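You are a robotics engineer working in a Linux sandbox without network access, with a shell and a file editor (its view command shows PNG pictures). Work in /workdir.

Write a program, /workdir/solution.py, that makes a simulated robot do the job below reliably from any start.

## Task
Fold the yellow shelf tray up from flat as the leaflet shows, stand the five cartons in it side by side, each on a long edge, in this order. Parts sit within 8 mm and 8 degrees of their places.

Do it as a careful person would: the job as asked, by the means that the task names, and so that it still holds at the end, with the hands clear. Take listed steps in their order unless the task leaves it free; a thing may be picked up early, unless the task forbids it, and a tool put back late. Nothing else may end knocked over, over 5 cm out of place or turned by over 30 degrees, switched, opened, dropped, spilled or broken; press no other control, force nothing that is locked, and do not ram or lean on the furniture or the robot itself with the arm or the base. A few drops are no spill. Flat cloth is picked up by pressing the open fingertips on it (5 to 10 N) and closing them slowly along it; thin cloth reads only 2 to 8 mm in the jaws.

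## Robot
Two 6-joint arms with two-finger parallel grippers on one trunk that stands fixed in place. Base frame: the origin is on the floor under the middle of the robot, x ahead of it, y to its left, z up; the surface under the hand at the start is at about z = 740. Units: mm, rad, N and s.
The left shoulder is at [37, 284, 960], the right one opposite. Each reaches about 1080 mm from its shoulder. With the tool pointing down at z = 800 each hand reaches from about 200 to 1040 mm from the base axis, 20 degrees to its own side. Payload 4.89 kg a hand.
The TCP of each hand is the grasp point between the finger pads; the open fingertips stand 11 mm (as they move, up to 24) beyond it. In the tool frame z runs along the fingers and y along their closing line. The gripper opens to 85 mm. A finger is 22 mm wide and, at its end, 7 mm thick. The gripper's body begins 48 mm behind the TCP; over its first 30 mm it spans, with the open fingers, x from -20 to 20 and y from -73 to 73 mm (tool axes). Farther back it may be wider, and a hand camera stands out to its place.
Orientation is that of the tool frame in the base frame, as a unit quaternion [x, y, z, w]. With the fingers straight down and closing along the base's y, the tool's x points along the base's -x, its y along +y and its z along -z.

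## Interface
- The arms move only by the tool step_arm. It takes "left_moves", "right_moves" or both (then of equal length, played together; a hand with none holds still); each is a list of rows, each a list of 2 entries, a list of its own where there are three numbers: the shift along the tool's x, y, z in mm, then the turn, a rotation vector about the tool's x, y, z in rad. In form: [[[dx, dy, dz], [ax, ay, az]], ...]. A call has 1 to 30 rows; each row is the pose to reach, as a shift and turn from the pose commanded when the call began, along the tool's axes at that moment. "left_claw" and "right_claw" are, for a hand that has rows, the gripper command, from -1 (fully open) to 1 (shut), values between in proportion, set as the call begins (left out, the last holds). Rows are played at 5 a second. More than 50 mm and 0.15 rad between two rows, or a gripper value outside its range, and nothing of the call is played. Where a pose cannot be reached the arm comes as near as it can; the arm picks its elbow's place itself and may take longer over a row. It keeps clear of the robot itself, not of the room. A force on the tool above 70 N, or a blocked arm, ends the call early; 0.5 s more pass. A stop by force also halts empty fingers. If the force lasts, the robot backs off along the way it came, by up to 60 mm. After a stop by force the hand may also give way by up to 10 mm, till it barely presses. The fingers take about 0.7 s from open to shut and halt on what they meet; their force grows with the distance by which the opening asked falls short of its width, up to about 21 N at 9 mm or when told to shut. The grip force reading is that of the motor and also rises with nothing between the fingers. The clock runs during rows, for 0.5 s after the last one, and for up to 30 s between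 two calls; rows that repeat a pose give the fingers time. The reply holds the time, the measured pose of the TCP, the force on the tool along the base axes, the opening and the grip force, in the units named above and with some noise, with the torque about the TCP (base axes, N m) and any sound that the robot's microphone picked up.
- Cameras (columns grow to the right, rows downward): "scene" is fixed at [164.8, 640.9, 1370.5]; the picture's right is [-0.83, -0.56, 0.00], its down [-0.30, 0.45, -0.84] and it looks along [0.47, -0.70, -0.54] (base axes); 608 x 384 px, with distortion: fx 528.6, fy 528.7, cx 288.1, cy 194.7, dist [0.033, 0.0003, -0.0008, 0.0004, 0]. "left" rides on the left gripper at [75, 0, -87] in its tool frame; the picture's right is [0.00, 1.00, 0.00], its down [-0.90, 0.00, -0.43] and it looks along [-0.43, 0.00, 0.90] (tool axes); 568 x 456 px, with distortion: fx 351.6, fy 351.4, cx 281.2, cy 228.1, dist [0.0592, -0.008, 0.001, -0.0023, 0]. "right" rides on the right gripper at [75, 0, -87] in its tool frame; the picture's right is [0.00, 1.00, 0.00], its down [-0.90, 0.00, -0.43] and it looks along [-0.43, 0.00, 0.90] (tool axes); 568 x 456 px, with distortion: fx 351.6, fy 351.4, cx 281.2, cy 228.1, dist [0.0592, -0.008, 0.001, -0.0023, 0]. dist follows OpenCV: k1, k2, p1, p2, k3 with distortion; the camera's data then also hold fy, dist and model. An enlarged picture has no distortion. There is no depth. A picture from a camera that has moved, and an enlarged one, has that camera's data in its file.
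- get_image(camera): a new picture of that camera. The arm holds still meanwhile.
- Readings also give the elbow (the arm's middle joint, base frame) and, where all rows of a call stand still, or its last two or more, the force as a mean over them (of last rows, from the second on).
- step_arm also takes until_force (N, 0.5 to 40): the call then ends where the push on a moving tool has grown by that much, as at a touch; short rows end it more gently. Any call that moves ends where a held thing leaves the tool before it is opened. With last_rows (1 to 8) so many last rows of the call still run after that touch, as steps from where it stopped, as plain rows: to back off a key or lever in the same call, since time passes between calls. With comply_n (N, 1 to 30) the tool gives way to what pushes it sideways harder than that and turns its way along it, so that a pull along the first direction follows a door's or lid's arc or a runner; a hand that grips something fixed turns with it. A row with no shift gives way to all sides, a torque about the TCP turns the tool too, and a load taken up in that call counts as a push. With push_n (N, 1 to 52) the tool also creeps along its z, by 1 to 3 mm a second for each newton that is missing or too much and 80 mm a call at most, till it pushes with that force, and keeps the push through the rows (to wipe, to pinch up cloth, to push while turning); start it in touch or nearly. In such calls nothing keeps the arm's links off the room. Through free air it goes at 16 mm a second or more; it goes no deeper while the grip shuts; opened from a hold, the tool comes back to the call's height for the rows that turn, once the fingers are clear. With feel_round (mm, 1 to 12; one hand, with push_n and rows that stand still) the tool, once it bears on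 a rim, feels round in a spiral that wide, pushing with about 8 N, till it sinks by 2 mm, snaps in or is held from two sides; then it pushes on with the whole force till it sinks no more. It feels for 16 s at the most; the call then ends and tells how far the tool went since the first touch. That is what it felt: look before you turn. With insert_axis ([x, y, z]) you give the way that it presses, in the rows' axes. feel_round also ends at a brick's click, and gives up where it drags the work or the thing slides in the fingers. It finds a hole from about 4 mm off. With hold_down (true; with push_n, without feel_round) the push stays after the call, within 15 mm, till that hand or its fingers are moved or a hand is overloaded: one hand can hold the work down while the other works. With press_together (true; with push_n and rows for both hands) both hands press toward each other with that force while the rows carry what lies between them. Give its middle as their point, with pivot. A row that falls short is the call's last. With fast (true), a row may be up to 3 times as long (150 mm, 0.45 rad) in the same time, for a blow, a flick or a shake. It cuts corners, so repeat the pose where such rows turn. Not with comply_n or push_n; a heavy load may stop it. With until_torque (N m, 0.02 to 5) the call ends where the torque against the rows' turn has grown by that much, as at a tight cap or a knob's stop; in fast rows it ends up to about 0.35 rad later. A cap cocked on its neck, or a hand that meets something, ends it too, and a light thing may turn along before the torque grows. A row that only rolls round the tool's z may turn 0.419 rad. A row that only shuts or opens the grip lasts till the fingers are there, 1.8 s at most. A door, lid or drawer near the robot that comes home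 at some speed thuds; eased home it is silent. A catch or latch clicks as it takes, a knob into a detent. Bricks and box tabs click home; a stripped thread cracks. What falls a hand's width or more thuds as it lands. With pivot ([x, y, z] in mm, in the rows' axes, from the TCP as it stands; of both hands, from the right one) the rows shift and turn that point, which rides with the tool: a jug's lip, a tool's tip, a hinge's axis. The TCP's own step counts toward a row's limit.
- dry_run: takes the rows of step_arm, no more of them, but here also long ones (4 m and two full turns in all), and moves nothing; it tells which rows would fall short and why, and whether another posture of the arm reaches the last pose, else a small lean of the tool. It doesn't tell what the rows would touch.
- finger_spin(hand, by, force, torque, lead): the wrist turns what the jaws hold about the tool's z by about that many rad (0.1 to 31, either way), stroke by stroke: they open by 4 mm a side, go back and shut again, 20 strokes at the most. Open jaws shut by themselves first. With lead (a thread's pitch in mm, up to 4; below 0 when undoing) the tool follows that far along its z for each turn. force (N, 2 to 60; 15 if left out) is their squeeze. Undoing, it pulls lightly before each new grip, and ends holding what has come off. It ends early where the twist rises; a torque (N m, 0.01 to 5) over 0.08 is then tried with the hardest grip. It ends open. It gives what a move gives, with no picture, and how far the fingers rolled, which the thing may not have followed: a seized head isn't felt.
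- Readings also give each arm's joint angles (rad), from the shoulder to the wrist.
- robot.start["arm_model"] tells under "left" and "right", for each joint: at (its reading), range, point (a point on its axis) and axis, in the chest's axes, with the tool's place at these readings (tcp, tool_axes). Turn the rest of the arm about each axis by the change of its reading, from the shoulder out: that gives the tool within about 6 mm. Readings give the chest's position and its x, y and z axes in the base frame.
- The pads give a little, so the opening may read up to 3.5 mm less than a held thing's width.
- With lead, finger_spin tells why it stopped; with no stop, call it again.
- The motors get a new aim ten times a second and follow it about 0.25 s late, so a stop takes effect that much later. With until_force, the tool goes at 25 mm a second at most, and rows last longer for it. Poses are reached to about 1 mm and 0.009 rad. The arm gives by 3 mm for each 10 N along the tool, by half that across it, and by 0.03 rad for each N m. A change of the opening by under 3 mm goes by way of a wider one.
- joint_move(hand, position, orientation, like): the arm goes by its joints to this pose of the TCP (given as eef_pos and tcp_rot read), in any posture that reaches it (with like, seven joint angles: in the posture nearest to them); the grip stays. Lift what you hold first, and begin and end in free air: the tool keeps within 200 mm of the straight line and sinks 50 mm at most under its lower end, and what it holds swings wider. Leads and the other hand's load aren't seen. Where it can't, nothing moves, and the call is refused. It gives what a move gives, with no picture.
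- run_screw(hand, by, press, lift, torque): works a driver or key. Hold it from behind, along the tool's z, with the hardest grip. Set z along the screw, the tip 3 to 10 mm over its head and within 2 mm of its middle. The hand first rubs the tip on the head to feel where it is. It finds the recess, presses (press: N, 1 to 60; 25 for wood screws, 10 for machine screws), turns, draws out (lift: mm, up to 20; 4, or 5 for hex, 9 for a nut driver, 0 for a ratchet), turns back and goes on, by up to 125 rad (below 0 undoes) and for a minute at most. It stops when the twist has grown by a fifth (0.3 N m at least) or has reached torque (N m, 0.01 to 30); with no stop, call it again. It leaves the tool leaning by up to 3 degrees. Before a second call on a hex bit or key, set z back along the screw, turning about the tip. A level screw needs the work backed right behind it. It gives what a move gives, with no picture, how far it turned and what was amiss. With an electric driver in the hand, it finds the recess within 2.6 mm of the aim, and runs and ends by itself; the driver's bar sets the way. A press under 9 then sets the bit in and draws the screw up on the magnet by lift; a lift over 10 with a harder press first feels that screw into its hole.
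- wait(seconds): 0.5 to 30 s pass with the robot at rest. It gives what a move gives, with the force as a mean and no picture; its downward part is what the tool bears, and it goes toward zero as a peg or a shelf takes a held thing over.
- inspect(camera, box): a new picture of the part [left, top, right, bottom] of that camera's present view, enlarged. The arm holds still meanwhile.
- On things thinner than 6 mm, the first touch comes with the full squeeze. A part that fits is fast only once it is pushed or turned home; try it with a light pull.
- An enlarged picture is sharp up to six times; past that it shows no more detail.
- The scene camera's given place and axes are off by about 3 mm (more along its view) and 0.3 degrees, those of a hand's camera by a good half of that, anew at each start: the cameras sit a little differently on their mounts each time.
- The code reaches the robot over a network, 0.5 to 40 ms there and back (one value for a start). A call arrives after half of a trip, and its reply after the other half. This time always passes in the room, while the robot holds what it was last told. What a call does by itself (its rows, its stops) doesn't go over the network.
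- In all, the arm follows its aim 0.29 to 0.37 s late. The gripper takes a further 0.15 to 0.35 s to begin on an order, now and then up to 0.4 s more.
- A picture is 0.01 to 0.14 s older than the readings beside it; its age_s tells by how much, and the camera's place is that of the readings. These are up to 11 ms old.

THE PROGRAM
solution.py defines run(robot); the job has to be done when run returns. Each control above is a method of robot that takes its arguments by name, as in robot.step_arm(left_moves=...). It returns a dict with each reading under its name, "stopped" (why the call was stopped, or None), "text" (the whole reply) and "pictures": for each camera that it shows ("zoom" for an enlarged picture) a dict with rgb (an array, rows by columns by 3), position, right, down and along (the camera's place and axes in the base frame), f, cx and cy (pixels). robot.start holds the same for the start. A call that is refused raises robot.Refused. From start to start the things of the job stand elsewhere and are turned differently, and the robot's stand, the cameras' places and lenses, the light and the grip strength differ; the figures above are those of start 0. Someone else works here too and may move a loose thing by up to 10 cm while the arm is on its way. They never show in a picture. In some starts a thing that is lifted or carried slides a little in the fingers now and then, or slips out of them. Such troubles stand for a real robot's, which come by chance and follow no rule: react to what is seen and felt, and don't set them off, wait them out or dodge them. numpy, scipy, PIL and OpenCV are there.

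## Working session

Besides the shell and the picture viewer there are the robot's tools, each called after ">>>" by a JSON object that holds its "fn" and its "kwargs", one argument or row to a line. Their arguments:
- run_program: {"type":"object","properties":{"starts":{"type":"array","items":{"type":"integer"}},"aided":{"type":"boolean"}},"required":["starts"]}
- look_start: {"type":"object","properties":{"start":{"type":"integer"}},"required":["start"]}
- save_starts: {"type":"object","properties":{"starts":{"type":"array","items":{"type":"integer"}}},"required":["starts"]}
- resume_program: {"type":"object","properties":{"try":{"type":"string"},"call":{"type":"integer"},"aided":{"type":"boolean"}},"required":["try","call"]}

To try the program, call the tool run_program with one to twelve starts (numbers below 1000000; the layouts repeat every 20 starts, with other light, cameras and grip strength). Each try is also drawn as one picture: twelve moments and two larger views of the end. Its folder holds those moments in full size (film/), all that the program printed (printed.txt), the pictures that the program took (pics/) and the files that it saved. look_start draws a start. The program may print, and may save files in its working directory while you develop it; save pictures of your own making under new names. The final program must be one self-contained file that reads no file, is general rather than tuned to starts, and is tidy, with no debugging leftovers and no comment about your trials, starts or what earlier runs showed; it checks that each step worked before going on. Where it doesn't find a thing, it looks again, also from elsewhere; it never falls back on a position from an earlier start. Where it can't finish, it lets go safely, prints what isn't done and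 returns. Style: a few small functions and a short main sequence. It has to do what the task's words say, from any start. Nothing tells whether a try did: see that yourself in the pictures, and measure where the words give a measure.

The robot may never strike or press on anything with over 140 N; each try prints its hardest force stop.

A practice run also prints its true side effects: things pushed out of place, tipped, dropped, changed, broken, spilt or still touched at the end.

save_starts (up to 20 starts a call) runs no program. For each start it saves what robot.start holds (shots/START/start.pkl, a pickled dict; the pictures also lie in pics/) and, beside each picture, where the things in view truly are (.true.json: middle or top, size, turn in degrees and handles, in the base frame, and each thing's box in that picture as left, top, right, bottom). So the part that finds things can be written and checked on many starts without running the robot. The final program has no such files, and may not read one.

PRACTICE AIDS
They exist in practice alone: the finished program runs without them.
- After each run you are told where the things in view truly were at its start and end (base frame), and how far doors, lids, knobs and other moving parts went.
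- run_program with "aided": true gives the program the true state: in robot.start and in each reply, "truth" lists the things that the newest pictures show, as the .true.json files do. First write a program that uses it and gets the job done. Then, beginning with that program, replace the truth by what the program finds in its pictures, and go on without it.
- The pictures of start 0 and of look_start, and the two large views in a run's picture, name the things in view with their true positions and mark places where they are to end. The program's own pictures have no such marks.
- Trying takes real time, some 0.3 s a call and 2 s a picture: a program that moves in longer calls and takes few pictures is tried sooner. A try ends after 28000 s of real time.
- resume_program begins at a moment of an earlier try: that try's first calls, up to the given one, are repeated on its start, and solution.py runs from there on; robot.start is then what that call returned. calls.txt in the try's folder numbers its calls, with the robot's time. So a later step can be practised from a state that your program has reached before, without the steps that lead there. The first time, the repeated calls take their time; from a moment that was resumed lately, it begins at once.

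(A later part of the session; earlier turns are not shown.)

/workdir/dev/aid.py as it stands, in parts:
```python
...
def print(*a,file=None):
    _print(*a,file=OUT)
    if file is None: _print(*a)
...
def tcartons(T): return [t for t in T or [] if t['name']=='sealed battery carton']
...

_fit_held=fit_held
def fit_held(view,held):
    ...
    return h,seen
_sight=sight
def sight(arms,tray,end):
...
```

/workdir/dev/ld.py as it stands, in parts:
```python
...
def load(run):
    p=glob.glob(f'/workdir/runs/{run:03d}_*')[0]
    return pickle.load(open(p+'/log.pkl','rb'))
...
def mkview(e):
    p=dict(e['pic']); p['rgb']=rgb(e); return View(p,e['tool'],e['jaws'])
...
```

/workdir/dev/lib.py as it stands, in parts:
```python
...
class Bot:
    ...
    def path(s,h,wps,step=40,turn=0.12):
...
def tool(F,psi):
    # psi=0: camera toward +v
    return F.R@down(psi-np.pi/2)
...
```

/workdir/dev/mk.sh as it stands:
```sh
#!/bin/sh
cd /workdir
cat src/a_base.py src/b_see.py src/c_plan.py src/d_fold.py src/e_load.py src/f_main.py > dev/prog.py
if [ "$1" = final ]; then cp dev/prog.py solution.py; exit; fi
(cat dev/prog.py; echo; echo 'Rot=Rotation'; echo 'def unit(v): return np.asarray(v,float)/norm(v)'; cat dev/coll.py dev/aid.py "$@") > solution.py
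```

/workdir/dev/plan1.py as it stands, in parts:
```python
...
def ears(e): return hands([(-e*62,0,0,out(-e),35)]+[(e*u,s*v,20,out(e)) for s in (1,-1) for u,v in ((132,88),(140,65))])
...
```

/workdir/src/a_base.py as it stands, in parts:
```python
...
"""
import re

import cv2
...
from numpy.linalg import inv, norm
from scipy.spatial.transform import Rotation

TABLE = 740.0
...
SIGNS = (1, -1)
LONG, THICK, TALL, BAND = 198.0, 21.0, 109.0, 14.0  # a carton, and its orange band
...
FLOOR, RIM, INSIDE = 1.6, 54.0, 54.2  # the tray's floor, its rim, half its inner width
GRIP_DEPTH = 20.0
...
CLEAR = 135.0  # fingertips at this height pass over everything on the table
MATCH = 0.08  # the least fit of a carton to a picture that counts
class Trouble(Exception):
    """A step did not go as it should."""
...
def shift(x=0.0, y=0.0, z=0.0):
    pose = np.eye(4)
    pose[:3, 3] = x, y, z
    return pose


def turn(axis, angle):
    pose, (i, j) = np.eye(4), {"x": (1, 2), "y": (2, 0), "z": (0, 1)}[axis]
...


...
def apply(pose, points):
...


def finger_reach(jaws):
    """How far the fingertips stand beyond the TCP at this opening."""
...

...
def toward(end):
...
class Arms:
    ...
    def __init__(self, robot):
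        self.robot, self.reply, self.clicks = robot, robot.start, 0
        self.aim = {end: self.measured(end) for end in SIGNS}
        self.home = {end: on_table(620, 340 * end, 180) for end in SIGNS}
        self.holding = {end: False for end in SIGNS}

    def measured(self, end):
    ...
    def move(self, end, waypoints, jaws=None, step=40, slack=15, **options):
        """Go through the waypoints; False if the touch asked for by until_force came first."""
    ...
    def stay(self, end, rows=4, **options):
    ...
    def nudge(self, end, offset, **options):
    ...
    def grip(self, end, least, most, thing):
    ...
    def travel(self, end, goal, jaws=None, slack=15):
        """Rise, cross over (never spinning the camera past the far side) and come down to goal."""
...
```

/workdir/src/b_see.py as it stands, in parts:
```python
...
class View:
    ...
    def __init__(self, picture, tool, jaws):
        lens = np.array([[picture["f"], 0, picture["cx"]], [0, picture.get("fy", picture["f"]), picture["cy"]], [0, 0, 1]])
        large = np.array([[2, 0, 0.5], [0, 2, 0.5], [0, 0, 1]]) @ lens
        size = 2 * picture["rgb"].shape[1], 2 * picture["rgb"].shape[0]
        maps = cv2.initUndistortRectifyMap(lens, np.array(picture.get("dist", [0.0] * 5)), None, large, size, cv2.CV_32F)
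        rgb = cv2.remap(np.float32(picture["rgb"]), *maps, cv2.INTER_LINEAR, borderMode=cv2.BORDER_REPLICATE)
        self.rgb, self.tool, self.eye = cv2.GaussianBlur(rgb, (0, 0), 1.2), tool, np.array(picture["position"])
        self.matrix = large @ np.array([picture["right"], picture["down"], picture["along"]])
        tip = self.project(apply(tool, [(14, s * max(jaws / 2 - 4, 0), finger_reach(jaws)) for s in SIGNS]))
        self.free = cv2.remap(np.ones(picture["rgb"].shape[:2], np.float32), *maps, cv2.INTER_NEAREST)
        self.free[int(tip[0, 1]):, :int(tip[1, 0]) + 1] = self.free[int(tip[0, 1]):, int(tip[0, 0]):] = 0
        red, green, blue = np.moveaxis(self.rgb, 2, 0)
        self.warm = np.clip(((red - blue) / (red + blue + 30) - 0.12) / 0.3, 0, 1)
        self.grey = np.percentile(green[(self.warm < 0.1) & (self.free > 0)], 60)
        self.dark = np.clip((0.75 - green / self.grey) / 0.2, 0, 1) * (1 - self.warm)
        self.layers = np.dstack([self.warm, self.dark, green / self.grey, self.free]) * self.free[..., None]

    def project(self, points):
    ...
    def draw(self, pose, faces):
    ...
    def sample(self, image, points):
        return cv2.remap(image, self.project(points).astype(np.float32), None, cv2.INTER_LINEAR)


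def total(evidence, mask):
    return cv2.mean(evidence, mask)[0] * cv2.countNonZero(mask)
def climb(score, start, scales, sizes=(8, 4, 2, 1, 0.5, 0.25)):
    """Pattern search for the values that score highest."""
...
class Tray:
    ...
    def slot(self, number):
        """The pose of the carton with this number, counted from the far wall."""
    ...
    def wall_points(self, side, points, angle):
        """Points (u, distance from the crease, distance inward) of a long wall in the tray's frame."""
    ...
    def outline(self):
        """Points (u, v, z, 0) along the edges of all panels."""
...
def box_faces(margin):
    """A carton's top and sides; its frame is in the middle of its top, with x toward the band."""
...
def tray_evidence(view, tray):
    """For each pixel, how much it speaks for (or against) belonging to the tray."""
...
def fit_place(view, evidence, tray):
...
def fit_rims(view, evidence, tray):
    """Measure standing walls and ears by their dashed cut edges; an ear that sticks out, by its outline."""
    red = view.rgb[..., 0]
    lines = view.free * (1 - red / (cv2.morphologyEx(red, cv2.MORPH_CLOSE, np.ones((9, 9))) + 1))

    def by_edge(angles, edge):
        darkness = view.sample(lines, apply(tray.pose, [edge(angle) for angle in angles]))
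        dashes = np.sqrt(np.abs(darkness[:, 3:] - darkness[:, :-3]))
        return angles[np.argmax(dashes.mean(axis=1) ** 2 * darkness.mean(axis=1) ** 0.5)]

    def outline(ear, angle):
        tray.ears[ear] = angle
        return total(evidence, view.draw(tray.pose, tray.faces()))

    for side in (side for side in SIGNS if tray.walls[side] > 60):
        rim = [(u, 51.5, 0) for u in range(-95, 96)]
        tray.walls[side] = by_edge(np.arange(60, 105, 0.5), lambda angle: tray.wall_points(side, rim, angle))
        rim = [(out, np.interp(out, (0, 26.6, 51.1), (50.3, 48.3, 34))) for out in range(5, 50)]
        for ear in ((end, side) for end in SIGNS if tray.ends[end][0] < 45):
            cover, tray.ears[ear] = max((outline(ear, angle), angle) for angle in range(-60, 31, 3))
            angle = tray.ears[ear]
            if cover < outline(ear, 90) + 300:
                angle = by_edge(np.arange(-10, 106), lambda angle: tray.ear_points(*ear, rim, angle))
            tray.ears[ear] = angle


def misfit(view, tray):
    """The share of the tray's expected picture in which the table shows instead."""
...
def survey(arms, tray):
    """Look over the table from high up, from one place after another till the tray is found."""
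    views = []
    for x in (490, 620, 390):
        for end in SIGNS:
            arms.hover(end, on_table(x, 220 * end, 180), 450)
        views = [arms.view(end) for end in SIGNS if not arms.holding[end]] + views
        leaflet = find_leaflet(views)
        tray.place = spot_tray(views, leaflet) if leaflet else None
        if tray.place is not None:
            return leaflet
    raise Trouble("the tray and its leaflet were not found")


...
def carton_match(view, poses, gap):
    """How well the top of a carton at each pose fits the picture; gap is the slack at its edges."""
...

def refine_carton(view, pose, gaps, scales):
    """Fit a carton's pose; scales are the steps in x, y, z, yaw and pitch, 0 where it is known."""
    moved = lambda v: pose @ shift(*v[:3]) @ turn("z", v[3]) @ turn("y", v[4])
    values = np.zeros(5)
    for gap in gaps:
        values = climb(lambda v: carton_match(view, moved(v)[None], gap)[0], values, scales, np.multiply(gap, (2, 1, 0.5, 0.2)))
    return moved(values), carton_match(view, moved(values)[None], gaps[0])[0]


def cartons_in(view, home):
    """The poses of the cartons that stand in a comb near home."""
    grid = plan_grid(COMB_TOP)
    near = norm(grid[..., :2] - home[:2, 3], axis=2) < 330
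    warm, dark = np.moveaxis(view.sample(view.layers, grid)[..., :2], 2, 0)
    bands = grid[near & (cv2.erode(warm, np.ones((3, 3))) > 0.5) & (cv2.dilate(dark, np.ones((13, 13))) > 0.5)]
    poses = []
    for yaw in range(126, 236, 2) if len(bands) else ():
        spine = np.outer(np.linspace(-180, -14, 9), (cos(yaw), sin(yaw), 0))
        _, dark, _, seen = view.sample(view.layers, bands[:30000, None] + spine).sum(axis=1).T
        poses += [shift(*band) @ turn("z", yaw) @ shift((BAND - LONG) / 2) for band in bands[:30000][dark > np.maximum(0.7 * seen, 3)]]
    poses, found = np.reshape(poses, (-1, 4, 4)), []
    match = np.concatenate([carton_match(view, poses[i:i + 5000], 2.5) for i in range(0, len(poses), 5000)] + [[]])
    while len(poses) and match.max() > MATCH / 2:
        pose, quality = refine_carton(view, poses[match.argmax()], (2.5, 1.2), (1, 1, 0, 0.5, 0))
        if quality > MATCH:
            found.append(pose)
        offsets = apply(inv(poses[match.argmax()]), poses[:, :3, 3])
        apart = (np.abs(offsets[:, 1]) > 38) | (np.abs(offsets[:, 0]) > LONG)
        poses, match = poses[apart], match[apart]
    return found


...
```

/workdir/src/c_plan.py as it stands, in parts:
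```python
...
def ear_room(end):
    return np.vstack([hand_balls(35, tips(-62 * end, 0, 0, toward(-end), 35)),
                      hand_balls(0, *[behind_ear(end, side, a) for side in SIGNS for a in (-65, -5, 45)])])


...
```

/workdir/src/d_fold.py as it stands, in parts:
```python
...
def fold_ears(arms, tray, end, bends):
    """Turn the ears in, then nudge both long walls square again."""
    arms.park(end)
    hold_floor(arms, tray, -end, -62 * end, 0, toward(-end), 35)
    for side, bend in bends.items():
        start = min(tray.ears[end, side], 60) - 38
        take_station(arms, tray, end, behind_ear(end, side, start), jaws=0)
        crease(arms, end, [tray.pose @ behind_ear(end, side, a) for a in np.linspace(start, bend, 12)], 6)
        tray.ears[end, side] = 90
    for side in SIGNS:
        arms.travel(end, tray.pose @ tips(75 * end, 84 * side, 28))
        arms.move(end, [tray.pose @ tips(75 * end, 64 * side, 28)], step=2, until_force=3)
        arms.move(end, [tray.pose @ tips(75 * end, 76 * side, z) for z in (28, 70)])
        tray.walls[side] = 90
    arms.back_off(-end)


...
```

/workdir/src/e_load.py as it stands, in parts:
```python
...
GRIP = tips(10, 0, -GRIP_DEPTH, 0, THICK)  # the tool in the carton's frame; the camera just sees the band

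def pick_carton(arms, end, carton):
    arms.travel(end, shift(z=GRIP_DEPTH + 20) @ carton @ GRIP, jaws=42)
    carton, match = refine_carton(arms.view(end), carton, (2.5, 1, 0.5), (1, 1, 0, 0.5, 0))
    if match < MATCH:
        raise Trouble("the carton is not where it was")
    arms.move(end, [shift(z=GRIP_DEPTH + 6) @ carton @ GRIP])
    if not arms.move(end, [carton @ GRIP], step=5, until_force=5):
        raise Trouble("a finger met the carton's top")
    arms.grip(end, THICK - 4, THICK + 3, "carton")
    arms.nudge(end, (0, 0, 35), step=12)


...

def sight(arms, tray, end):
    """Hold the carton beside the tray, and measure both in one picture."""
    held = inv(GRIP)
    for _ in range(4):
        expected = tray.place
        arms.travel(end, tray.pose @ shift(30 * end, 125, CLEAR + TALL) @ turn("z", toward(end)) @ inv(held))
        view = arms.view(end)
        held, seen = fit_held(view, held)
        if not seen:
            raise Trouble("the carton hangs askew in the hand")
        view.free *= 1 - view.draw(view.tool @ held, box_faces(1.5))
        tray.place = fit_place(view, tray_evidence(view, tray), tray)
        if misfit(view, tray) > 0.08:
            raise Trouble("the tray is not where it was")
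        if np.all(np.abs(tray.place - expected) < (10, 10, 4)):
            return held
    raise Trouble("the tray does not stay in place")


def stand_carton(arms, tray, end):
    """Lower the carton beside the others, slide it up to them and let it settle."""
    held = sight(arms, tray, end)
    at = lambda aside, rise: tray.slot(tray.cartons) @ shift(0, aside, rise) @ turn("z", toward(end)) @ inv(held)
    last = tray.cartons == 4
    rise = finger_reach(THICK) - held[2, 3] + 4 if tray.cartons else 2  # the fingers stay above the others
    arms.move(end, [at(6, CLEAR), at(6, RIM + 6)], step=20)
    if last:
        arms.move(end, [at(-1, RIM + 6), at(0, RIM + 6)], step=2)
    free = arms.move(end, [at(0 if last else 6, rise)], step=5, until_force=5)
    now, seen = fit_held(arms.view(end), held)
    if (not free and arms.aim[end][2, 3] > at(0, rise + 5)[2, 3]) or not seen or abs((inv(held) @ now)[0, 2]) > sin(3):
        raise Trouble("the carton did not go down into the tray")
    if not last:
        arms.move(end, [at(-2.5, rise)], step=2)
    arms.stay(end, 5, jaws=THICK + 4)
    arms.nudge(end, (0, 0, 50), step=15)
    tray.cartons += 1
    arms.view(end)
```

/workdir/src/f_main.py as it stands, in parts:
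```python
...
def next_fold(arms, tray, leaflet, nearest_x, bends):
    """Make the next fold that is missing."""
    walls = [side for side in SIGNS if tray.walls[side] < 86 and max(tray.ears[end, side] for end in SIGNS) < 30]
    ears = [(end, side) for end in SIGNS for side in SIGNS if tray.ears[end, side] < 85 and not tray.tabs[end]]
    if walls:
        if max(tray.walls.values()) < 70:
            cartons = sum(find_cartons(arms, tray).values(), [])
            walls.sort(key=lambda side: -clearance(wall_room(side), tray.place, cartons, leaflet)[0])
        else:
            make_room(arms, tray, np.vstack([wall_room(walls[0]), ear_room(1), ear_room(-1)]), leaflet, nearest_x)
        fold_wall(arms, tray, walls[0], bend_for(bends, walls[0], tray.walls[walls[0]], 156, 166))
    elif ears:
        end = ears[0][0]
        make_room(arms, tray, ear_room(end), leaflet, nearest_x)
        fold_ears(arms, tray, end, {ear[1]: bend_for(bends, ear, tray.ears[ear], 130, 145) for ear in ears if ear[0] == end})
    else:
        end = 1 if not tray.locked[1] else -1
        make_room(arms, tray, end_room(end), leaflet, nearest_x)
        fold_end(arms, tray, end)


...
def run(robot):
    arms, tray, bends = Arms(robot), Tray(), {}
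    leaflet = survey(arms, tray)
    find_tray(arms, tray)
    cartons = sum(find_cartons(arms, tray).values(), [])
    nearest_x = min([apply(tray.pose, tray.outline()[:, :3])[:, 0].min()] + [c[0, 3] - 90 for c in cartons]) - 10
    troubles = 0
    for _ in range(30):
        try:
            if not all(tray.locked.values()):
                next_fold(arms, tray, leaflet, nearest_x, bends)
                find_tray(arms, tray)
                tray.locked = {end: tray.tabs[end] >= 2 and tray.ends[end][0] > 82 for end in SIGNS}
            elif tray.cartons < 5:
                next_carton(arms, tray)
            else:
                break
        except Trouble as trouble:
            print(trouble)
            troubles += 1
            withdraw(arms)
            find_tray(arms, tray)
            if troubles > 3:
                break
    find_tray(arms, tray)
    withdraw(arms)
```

```bash
cd /workdir; python - <<'E'
p='src/b_see.py'; s=open(p).read()
s=s.replace('''        tray.walls[side] = by_edge(np.arange(60, 105, 0.5), lambda angle: tray.wall_points(side, rim, angle))
''','''        if side == 1:
            tray.walls[side] = by_edge(np.arange(60, 105, 0.5), lambda angle: tray.wall_points(side, rim, angle))
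''')
s=s.replace('"""Measure standing walls and ears by their dashed cut edges; an ear that sticks out, by its outline."""','"""Measure the near wall and the ears by their dashed cut edges; an ear that sticks out, by its outline."""')
s=s.replace("None, cv2.INTER_LINEAR)\n\n\ndef total","None, cv2.INTER_LINEAR,\n                         borderMode=cv2.BORDER_REPLICATE)\n\n\ndef total")
s=s.replace("        tip = self.project(","        self.free[[0, -1]] = self.free[:, [0, -1]] = 0\n        tip = self.project(") if False else s
s=s.replace("        self.free[int(tip[0, 1]):, :int","        self.free[[0, -1]] = self.free[:, [0, -1]] = 0\n        self.free[int(tip[0, 1]):, :int")
old=s[s.index('def refine_carton'):s.index('def cartons_in')]
new='''def refine_carton(view, pose, gaps):
    """Fit the place of an upright carton; gives its pose and how well that matches."""
    moved = lambda x, y, yaw: (pose @ shift(x, y) @ turn("z", yaw))[None]
    values = np.zeros(3)
    for gap in gaps:
        values = climb(lambda v: carton_match(view, moved(*v), gap)[0], values, (gap, gap, gap / 2), (2, 1, 0.5, 0.2))
    return moved(*values)[0], carton_match(view, moved(*values), gaps[0])[0]


'''
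s=s.replace(old,new).replace("(2.5, 1.2), (1, 1, 0, 0.5, 0))","(2.5, 1.2))")
open(p,'w').write(s)
p='src/d_fold.py'; s=open(p).read()
s=s.replace("start = min(tray.ears[end, side], 60) - 38","start = 10 if tray.ears[end, side] > 60 else -70")
open(p,'w').write(s)
p='src/c_plan.py'; s=open(p).read()
s=s.replace("(-65, -5, 45)","(-70, -5, 45)")
open(p,'w').write(s)
p='src/a_base.py'; s=open(p).read()
s=s.replace("from scipy.spatial","from scipy.optimize import minimize\nfrom scipy.spatial")
open(p,'w').write(s)

p='src/e_load.py'; s=open(p).read()
old=s[s.index('def pick_carton'):s.index('def sight')]
new='''class Held:
    """A carton in the hand, whose print shows how it has slid since it was gripped."""

    def __init__(self, view):
        self.gripped = self.pose = inv(view.tool) @ refine_carton(view, view.tool @ inv(GRIP), (1, 0.4))[0]
        self.prints = {blur: self.top_print(view, self.pose, blur) for blur in (4, 1)}

    @staticmethod
    def top_print(view, pose, blur):
        x, y = np.meshgrid(np.arange(-35, 92, 0.5), np.arange(-8, 8.1, 0.5))
        patch = np.log(view.sample(view.rgb, apply(view.tool @ pose, np.dstack([x, y, 0 * x])))[..., 0] + 10)
        patch = np.tanh(8 * (cv2.GaussianBlur(patch, (0, 0), blur) - cv2.GaussianBlur(patch, (0, 0), 4 + 2 * blur)))
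        return patch / norm(patch)

    def update(self, view):
        """Find the carton's pose in the tool's frame anew."""
        slid = lambda v: self.gripped @ shift(40 + v[0], 0, v[1]) @ turn("y", v[2]) @ shift(-40)
        unlike = lambda v, blur: -np.sum(self.top_print(view, slid(v), blur) * self.prints[blur])
        values = min(itertools.product(range(-15, 16, 3), range(-18, 10, 3), range(-15, 16, 3)), key=lambda v: unlike(v, 4))
        for blur in self.prints:
            simplex = values + blur * np.eye(4, 3)
            values = minimize(unlike, values, (blur,), "Nelder-Mead", options=dict(initial_simplex=simplex, xatol=0.02)).x
        if unlike(values, 1) > -0.5:
            raise Trouble("the carton hangs askew in the hand")
        self.pose = slid(values)


def pick_carton(arms, end, carton):
    arms.travel(end, shift(z=GRIP_DEPTH + 20) @ carton @ GRIP, jaws=42)
    carton, match = refine_carton(arms.view(end), carton, (2.5, 1, 0.5))
    if match < MATCH:
        raise Trouble("the carton is not where it was")
    arms.move(end, [shift(z=GRIP_DEPTH + 6) @ carton @ GRIP])
    if not arms.move(end, [carton @ GRIP], step=5, until_force=5):
        raise Trouble("a finger met the carton's top")
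    arms.grip(end, THICK - 4, THICK + 3, "carton")
    arms.carton = Held(arms.view(end))
    arms.nudge(end, (0, 0, 35), step=12)


'''
s=s.replace(old,new)
old=s[s.index('def sight'):]
new='''def sight(arms, tray, end):
    """Hold the carton beside the tray, and measure both in one picture."""
    for _ in range(4):
        expected = tray.place
        lookout = tray.pose @ shift(30 * end, 125, CLEAR + TALL) @ turn("z", toward(end))
        arms.travel(end, lookout @ inv(arms.carton.pose))
        view = arms.view(end)
        arms.carton.update(view)
        view.free *= 1 - view.draw(view.tool @ arms.carton.pose, box_faces(1.5))
        tray.place = fit_place(view, tray_evidence(view, tray), tray)
        if misfit(view, tray) > 0.08:
            raise Trouble("the tray is not where it was")
        if np.all(np.abs(tray.place - expected) < (10, 10, 4)):
            return
    raise Trouble("the tray does not stay in place")


def stand_carton(arms, tray, end):
    """Lower the carton beside the others, slide it up to them and let it settle."""
    sight(arms, tray, end)
    held, last = arms.carton.pose, tray.cartons == 4
    at = lambda aside, rise: tray.slot(tray.cartons) @ shift(0, aside, rise) @ turn("z", toward(end)) @ inv(held)
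    rise = finger_reach(THICK) - held[2, 3] + 3 if tray.cartons else 2  # the fingers stay above the others
    arms.move(end, [at(6, CLEAR), at(6, RIM + 6)], step=20)
    if last:
        arms.move(end, [at(-1, RIM + 6), at(0, RIM + 6)], step=2)
    arms.move(end, [at(0 if last else 6, rise)], step=5, until_force=5)
    arms.carton.update(arms.view(end))
    feet = apply(arms.measured(end) @ arms.carton.pose, [(s * LONG / 2, 0, -TALL) for s in SIGNS])
    if feet[:, 2].max() > TABLE + FLOOR + rise + 8:
        raise Trouble("the carton did not go down into the tray")
    if not last:
        arms.move(end, [at(-2.5, rise)], step=2)
    arms.stay(end, 5, jaws=THICK + 4)
    arms.nudge(end, (0, 0, 50), step=15)
    tray.cartons += 1
    arms.view(end)
'''
s=s.replace(old,new); open(p,'w').write(s)
p='src/a_base.py'; s=open(p).read()
s=s.replace("import re\n","import itertools\nimport re\n").replace("        self.holding = {end: False for end in SIGNS}\n","        self.holding, self.carton = {end: False for end in SIGNS}, None\n")
open(p,'w').write(s)
p='dev/aid.py'; s=open(p).read()
old=s[s.index('_fit_held=fit_held'):s.index('_sight=sight')]
new='''_upd=Held.update
def _u(self,view):
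    _upd(self,view); d=inv(self.gripped)@self.pose; txt=''; T=view.tool@self.pose
    if view.truth and tcartons(view.truth):
        c=apply(T,[0,0,-TALL/2]); t=min(tcartons(view.truth),key=lambda t:norm(t['centre']-c)); txt=f"true-est {(t['centre']-c)@T[:3,:3]} tilt {t['tilt']} vs {np.degrees(np.arccos(T[2,2])):.1f}"
    print('  held',(GRIP@self.gripped)[:2,3],'slid',d[:3,3],'pitch',round(np.degrees(np.arcsin(d[0,2])),1),round(float(np.sum(self.top_print(view,self.pose,1)*self.prints[1])),2),txt,file=OUT)
Held.update=_u
'''
s=s.replace(old,new); open(p,'w').write(s)
E
dev/mk.sh; cat > /tmp/t.py <<'E'
import sys; sys.path.insert(0,'/workdir/dev')
from ld import *
L=load(26); H=Held(mkview(L[40])); print(GRIP@H.gripped)
for i in (40,41,43,44,46,47,49,50):
    e=L[i]; v=mkview(e); t0=time.time(); H.update(v); d=inv(H.gripped)@H.pose; T=v.tool@H.pose; c=apply(T,[0,0,-TALL/2]); t=min(tcartons(e['truth']),key=lambda t:norm(t['centre']-c))
    print(i,round(time.time()-t0,1),d[:3,3],round(np.degrees(np.arcsin(d[0,2])),1),round(float(np.sum(H.top_print(v,H.pose,1)*H.prints[1])),2),(t['centre']-c)@T[:3,:3],t['tilt'],round(np.degrees(np.arccos(T[2,2])),1))
E
python /tmp/t.py
```

```text
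[[ 1.   0.  -0.   0.4]
 [-0.   1.   0.  -0.4]
 [ 0.   0.   1.   0. ]
 [ 0.   0.   0.   1. ]]
40 3.2 [0. 0. 0.] -0.0 1.0 [-1.   0.2 -0.7] 0 0.3
41 3.4 [0.1 0.  0.2] 1.1 0.99 [-0.7  0.7 -1.4] 4 4.2
43 4.0 [ 0.2 -0.   0.2] 1.0 0.99 [-1.1  1.1 -1.1] 1 0.9
44 3.9 [ 0. -0.  0.] 0.1 0.98 [-0.9  0.8 -1.2] 4 4.2
46 2.7 [-0.   0.  -0.1] 0.3 0.98 [-0.3  0.8 -0.6] 0 0.2
47 1.5 [ 0.  -0.   0.1] 0.2 0.98 [-0.7  0.3 -1.3] 0 0.2
49 1.5 [0.  0.  0.1] 0.3 0.94 [-1.1  0.2 -1.3] 0 0.3
50 1.5 [-0.2  0.  -0.1] -0.4 0.99 [-1.3  0.4 -1.4] 5 4.5
```

```bash
cd /workdir; python - <<'E'
p='src/f_main.py'; s=open(p).read()
s=s.replace("tray.ears[ear], 130, 145)","tray.ears[ear], 134, 150)")
s=s.replace('''    ears = [(end, side) for end in SIGNS for side in SIGNS if tray.ears[end, side] < 85 and not tray.tabs[end]]
''','''    ears = [(end, side) for (end, side), angle in tray.ears.items()
            if (angle < 85 or (end, side) not in bends) and tray.ends[end][0] < 45]
''')
s=s.replace('''                tray.locked = {end: tray.tabs[end] >= 2 and tray.ends[end][0] > 82 for end in SIGNS}
''','''                for end in SIGNS:
                    if tray.tabs[end] >= 2 and tray.ends[end][0] > 82:
                        tray.locked[end], tray.ends[end] = True, [90, 180]
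''')
open(p,'w').write(s)
E
dev/mk.sh
```

```text
(no output)
```

>>> {"fn": "run_program", "kwargs": {
  "starts": [20,28,32],
  "aided": true
}}

```text
start 20: the program ran to its end; ended at 2550 s after 1145 calls; force stops 1, the hardest at 70 N; side effects: none; picture: runs/028_start20/film.png
truly, at the start (base frame, mm): yellow shelf tray middle [591.0, -38.0, 741.0], turned 103.0 degrees; sealed battery carton middle [718.0, 324.0, 800.0], turned -33.0 degrees; sealed battery carton middle [687.0, 277.0, 800.0], turned -33.0 degrees; sealed battery carton middle [657.0, 231.0, 800.0], turned -33.0 degrees; sealed battery carton middle [648.0, -410.0, 800.0], turned -2.0 degrees; sealed battery carton middle [646.0, -466.0, 800.0], turned -2.0 degrees; carton comb middle [647.0, -438.0, 755.0], turned -92.0 degrees; yellow shelf tray right inner wall middle [548.0, 147.0, 741.0], turned to -0.0 degrees (shut 90.0, open 0.0); yellow shelf tray right wall top middle [554.0, 120.0, 741.0], turned to -0.0 degrees (shut 90.0, open 0.0); carton comb middle [687.0, 277.0, 755.0], turned -123.0 degrees; yellow shelf tray right outer wall middle [560.0, 92.0, 741.0], turned to 0.0 degrees (shut 90.0, open 0.0); yellow shelf tray left inner wall middle [635.0, -224.0, 741.0], turned to -0.0 degrees (shut 90.0, open 0.0); yellow shelf tray right front ear middle [639.0, 106.0, 741.0], turned to 0.0 degrees (shut 90.0, open 0.0); leaflet middle [854.0, -164.0, 873.0], turned -86.0 degrees; yellow shelf tray left wall top middle [628.0, -196.0, 741.0], turned to -0.0 degrees (shut 90.0, open 0.0); yellow shelf tray right back ear middle [484.0, 69.0, 741.0], turned to 0.0 degrees (shut 90.0, open 0.0)
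truly, at the end (base frame, mm): yellow shelf tray middle [565.0, -76.0, 741.0], turned 88.0 degrees; sealed battery carton middle [718.0, 324.0, 800.0], turned -33.0 degrees; sealed battery carton middle [687.0, 277.0, 800.0], turned -33.0 degrees; sealed battery carton middle [657.0, 231.0, 800.0], turned -33.0 degrees; sealed battery carton middle [648.0, -410.0, 800.0], turned -2.0 degrees; sealed battery carton middle [646.0, -466.0, 800.0], turned -2.0 degrees; carton comb middle [647.0, -438.0, 755.0], turned -92.0 degrees; carton comb middle [687.0, 277.0, 755.0], turned -123.0 degrees; yellow shelf tray right wall top middle [569.0, 65.0, 784.0], turned to 29.3 degrees (shut 90.0, open 0.0); yellow shelf tray right inner wall middle [568.0, 42.0, 796.0], turned to 77.0 degrees (shut 90.0, open 0.0); yellow shelf tray left inner wall middle [559.0, -266.0, 742.0], turned to -0.1 degrees (shut 90.0, open 0.0); yellow shelf tray left wall top middle [560.0, -238.0, 741.0], turned to -0.1 degrees (shut 90.0, open 0.0); yellow shelf tray right outer wall middle [569.0, 48.0, 761.0], turned to 51.0 degrees (shut 90.0, open 0.0); yellow shelf tray right front ear middle [598.0, 28.0, 765.0], turned to 91.0 degrees (shut 90.0, open 0.0); yellow shelf tray left front ear middle [593.0, -177.0, 765.0], turned to 102.4 degrees (shut 90.0, open 0.0); yellow shelf tray left outer wall middle [561.0, -210.0, 741.0], turned to 0.5 degrees (shut 90.0, open 0.0)
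truly, parts that move: yellow shelf tray right inner wall turns from 90 (shut) to 0 (open) degrees: -0 at the start, -0.5 to 140 on the way, 77 at the end; yellow shelf tray right wall top turns from 90 (shut) to 0 (open) degrees: -0 at the start, -0 to 54.5 on the way, 29.3 at the end; yellow shelf tray right outer wall turns from 90 (shut) to 0 (open) degrees: 0 at the start, 0 to 90.7 on the way, 51 at the end; yellow shelf tray left inner wall turns from 90 (shut) to 0 (open) degrees: -0 at the start, -0.1 to -0 on the way, -0.1 at the end; yellow shelf tray right front ear turns from 90 (shut) to 0 (open) degrees: 0 at the start, -50.6 to 156.9 on the way, 91 at the end; yellow shelf tray left wall top turns from 90 (shut) to 0 (open) degrees: -0 at the start, -0.1 to -0 on the way, -0.1 at the end; yellow shelf tray right back ear turns from 90 (shut) to 0 (open) degrees: 0 at the start, -38 to 152.8 on the way, 90.4 at the end; yellow shelf tray left outer wall turns from 90 (shut) to 0 (open) degrees: 0 at the start, 0 to 0.9 on the way, 0.5 at the end
the left hand was held up (stopped in row 2 (right hand): the force on the tool passed its limit at 70 N (the readings are from after the stop); the commanded pose is now the measured one)

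start 28: the program ran to its end; ended at 744 s after 342 calls; force stops 0; side effects: st carton2 is still touched; picture: runs/028_start28/film.png
truly, at the start (base frame, mm): yellow shelf tray middle [519.0, 55.0, 741.0], turned -137.0 degrees; sealed battery carton middle [537.0, 418.0, 800.0], turned 15.0 degrees; sealed battery carton middle [551.0, 364.0, 800.0], turned 15.0 degrees; sealed battery carton middle [565.0, 310.0, 800.0], turned 15.0 degrees; sealed battery carton middle [600.0, -229.0, 800.0], turned -8.0 degrees; sealed battery carton middle [593.0, -284.0, 800.0], turned -8.0 degrees; carton comb middle [551.0, 364.0, 755.0], turned -75.0 degrees; carton comb middle [597.0, -256.0, 755.0], turned -98.0 degrees; yellow shelf tray left front ear middle [560.0, 201.0, 741.0], turned to -0.0 degrees (shut 90.0, open 0.0); yellow shelf tray left inner wall middle [659.0, 184.0, 741.0], turned to -0.0 degrees (shut 90.0, open 0.0); yellow shelf tray left wall top middle [638.0, 165.0, 741.0], turned to -0.0 degrees (shut 90.0, open 0.0); yellow shelf tray right back ear middle [477.0, -91.0, 741.0], turned to 0.0 degrees (shut 90.0, open 0.0); yellow shelf tray left outer wall middle [617.0, 146.0, 741.0], turned to 0.0 degrees (shut 90.0, open 0.0); yellow shelf tray back wall middle [574.0, -5.0, 741.0], turned to -0.0 degrees (shut 90.0, open 0.0); yellow shelf tray front wall middle [464.0, 115.0, 741.0], turned to -0.0 degrees (shut 90.0, open 0.0); yellow shelf tray right outer wall middle [420.0, -36.0, 741.0], turned to 0.0 degrees (shut 90.0, open 0.0)
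truly, at the end (base frame, mm): yellow shelf tray middle [665.0, 104.0, 741.0], turned -90.0 degrees; sealed battery carton middle [537.0, 418.0, 800.0], turned 15.0 degrees; sealed battery carton middle [551.0, 364.0, 800.0], turned 15.0 degrees; sealed battery carton middle [541.0, 360.0, 1065.0], turned 0.0 degrees; sealed battery carton middle [600.0, -229.0, 800.0], turned -8.0 degrees; sealed battery carton middle [593.0, -284.0, 800.0], turned -8.0 degrees; carton comb middle [551.0, 364.0, 755.0], turned -75.0 degrees; carton comb middle [597.0, -256.0, 755.0], turned -98.0 degrees; yellow shelf tray left wall top middle [666.0, 210.0, 793.0], turned to 90.2 degrees (shut 90.0, open 0.0); yellow shelf tray left outer wall middle [666.0, 212.0, 767.0], turned to 89.5 degrees (shut 90.0, open 0.0); yellow shelf tray left inner wall middle [666.0, 207.0, 767.0], turned to 89.1 degrees (shut 90.0, open 0.0); yellow shelf tray right wall top middle [664.0, -2.0, 793.0], turned to 88.8 degrees (shut 90.0, open 0.0); yellow shelf tray right front ear middle [633.0, -1.0, 766.0], turned to 89.5 degrees (shut 90.0, open 0.0); yellow shelf tray front wall middle [610.0, 104.0, 767.0], turned to 89.8 degrees (shut 90.0, open 0.0); yellow shelf tray right outer wall middle [664.0, -4.0, 767.0], turned to 89.5 degrees (shut 90.0, open 0.0); yellow shelf tray right inner wall middle [664.0, 1.0, 768.0], turned to 90.4 degrees (shut 90.0, open 0.0)
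truly, parts that move: yellow shelf tray left front ear turns from 90 (shut) to 0 (open) degrees: -0 at the start, -47.6 to 158.4 on the way, 89.5 at the end; yellow shelf tray left inner wall turns from 90 (shut) to 0 (open) degrees: -0 at the start, -0 to 106.8 on the way, 89.1 at the end; yellow shelf tray left wall top turns from 90 (shut) to 0 (open) degrees: -0 at the start, -0 to 103.5 on the way, 90.2 at the end; yellow shelf tray right back ear turns from 90 (shut) to 0 (open) degrees: 0 at the start, -37.6 to 153.1 on the way, 89.5 at the end; yellow shelf tray left outer wall turns from 90 (shut) to 0 (open) degrees: 0 at the start, -0.1 to 90.6 on the way, 89.5 at the end; yellow shelf tray back wall turns from 90 (shut) to 0 (open) degrees: -0 at the start, -0 to 152 on the way, 90.3 at the end; yellow shelf tray front wall turns from 90 (shut) to 0 (open) degrees: -0 at the start, -0 to 154.3 on the way, 89.8 at the end; yellow shelf tray right outer wall turns from 90 (shut) to 0 (open) degrees: 0 at the start, 0 to 90.5 on the way, 89.5 at the end
the carton did not go down into the tray
the carton did not go down into the tray
the carton did not go down into the tray
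the carton did not go down into the tray

start 32: the program crashed; ended at 874 s after 425 calls; force stops 0; side effects: st carton3 is still touched; picture: runs/028_start32/film.png
truly, at the start (base frame, mm): yellow shelf tray middle [765.0, -43.0, 741.0], turned 39.0 degrees; sealed battery carton middle [718.0, 302.0, 800.0], turned 9.0 degrees; sealed battery carton middle [727.0, 247.0, 800.0], turned 9.0 degrees; sealed battery carton middle [736.0, 192.0, 800.0], turned 9.0 degrees; sealed battery carton middle [742.0, -390.0, 800.0], turned -27.0 degrees; sealed battery carton middle [716.0, -440.0, 800.0], turned -27.0 degrees; carton comb middle [727.0, 247.0, 755.0], turned -81.0 degrees; yellow shelf tray left inner wall middle [619.0, -164.0, 741.0], turned to 0.0 degrees (shut 90.0, open 0.0); yellow shelf tray left wall top middle [640.0, -146.0, 741.0], turned to 0.0 degrees (shut 90.0, open 0.0); yellow shelf tray left outer wall middle [662.0, -128.0, 741.0], turned to 0.0 degrees (shut 90.0, open 0.0); yellow shelf tray left front ear middle [716.0, -186.0, 741.0], turned to -0.0 degrees (shut 90.0, open 0.0); yellow shelf tray left back ear middle [615.0, -64.0, 741.0], turned to -0.0 degrees (shut 90.0, open 0.0); yellow shelf tray back wall middle [714.0, 20.0, 741.0], turned to -0.0 degrees (shut 90.0, open 0.0); yellow shelf tray right back ear middle [815.0, 101.0, 741.0], turned to 0.0 degrees (shut 90.0, open 0.0); carton comb middle [729.0, -415.0, 755.0], turned -117.0 degrees; yellow shelf tray right outer wall middle [869.0, 42.0, 741.0], turned to 0.0 degrees (shut 90.0, open 0.0)
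truly, at the end (base frame, mm): yellow shelf tray middle [724.0, -29.0, 741.0], turned 92.0 degrees; sealed battery carton middle [723.0, -27.0, 796.0], turned -87.0 degrees; sealed battery carton middle [745.0, -27.0, 796.0], turned -88.0 degrees; sealed battery carton middle [766.0, -27.0, 796.0], turned -88.0 degrees; sealed battery carton middle [607.0, -223.0, 1143.0], turned 0.0 degrees; sealed battery carton middle [716.0, -440.0, 800.0], turned -27.0 degrees; yellow shelf tray left wall top middle [727.0, -135.0, 793.0], turned to 91.2 degrees (shut 90.0, open 0.0); yellow shelf tray right wall top middle [720.0, 76.0, 793.0], turned to 88.9 degrees (shut 90.0, open 0.0)
truly, parts that move: yellow shelf tray left inner wall turns from 90 (shut) to 0 (open) degrees: 0 at the start, 0 to 107.4 on the way, 89.1 at the end; yellow shelf tray left wall top turns from 90 (shut) to 0 (open) degrees: 0 at the start, 0 to 103.4 on the way, 91.2 at the end; yellow shelf tray left outer wall turns from 90 (shut) to 0 (open) degrees: 0 at the start, -0.1 to 90.5 on the way, 89.5 at the end; yellow shelf tray left front ear turns from 90 (shut) to 0 (open) degrees: -0 at the start, -44.1 to 154.6 on the way, 89.5 at the end; yellow shelf tray left back ear turns from 90 (shut) to 0 (open) degrees: -0 at the start, -45 to 154.3 on the way, 89.5 at the end; yellow shelf tray back wall turns from 90 (shut) to 0 (open) degrees: -0 at the start, -0 to 153.7 on the way, 91.4 at the end; yellow shelf tray right back ear turns from 90 (shut) to 0 (open) degrees: 0 at the start, -45 to 149.3 on the way, 89.5 at the end; yellow shelf tray right outer wall turns from 90 (shut) to 0 (open) degrees: 0 at the start, 0 to 90.5 on the way, 89.5 at the end
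the right hand felt nothing under it
the tray is not where it was
Traceback (most recent call last):
  File "solution.py", line 894, in run
    next_carton(arms, tray)
    ~~~~~~~~~~~^^^^^^^^^^^^
  File "solution.py", line 866, in next_carton
    stand_carton(arms, tray, end)
    ~~~~~~~~~~~~^^^^^^^^^^^^^^^^^
  File "solution.py", line 806, in stand_carton
    sight(arms, tray, end)
    ~~~~~^^^^^^^^^^^^^^^^^
  File "solution.py", line 1034, in sight
    p=tray.place; h=_sight(arms,tray,end); t=tplace(LOG[-1]['truth'])
                    ~~~~~~^^^^^^^^^^^^^^^
  File "solution.py", line 798, in sight
    raise Trouble("the tray is not where it was")
<run_path>.Trouble: the tray is not where it was

During handling of the above exception, another exception occurred:

Traceback (most recent call last):
  File "solution.py", line 1022, in run
    try: _run(robot)
         ~~~~^^^^^^^
  File "solution.py", line 901, in run
    find_tray(arms, tray)
    ~~~~~~~~~^^^^^^^^^^^^
  File "solution.py", line 997, in find_tray
    v=_find_tray(arms,tray); t=tplace(v.truth)
  File "solution.py", line 431, in find_tray
    raise Trouble("the tray does not look as it should")
<run_path>.Trouble: the tray does not look as it should
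```

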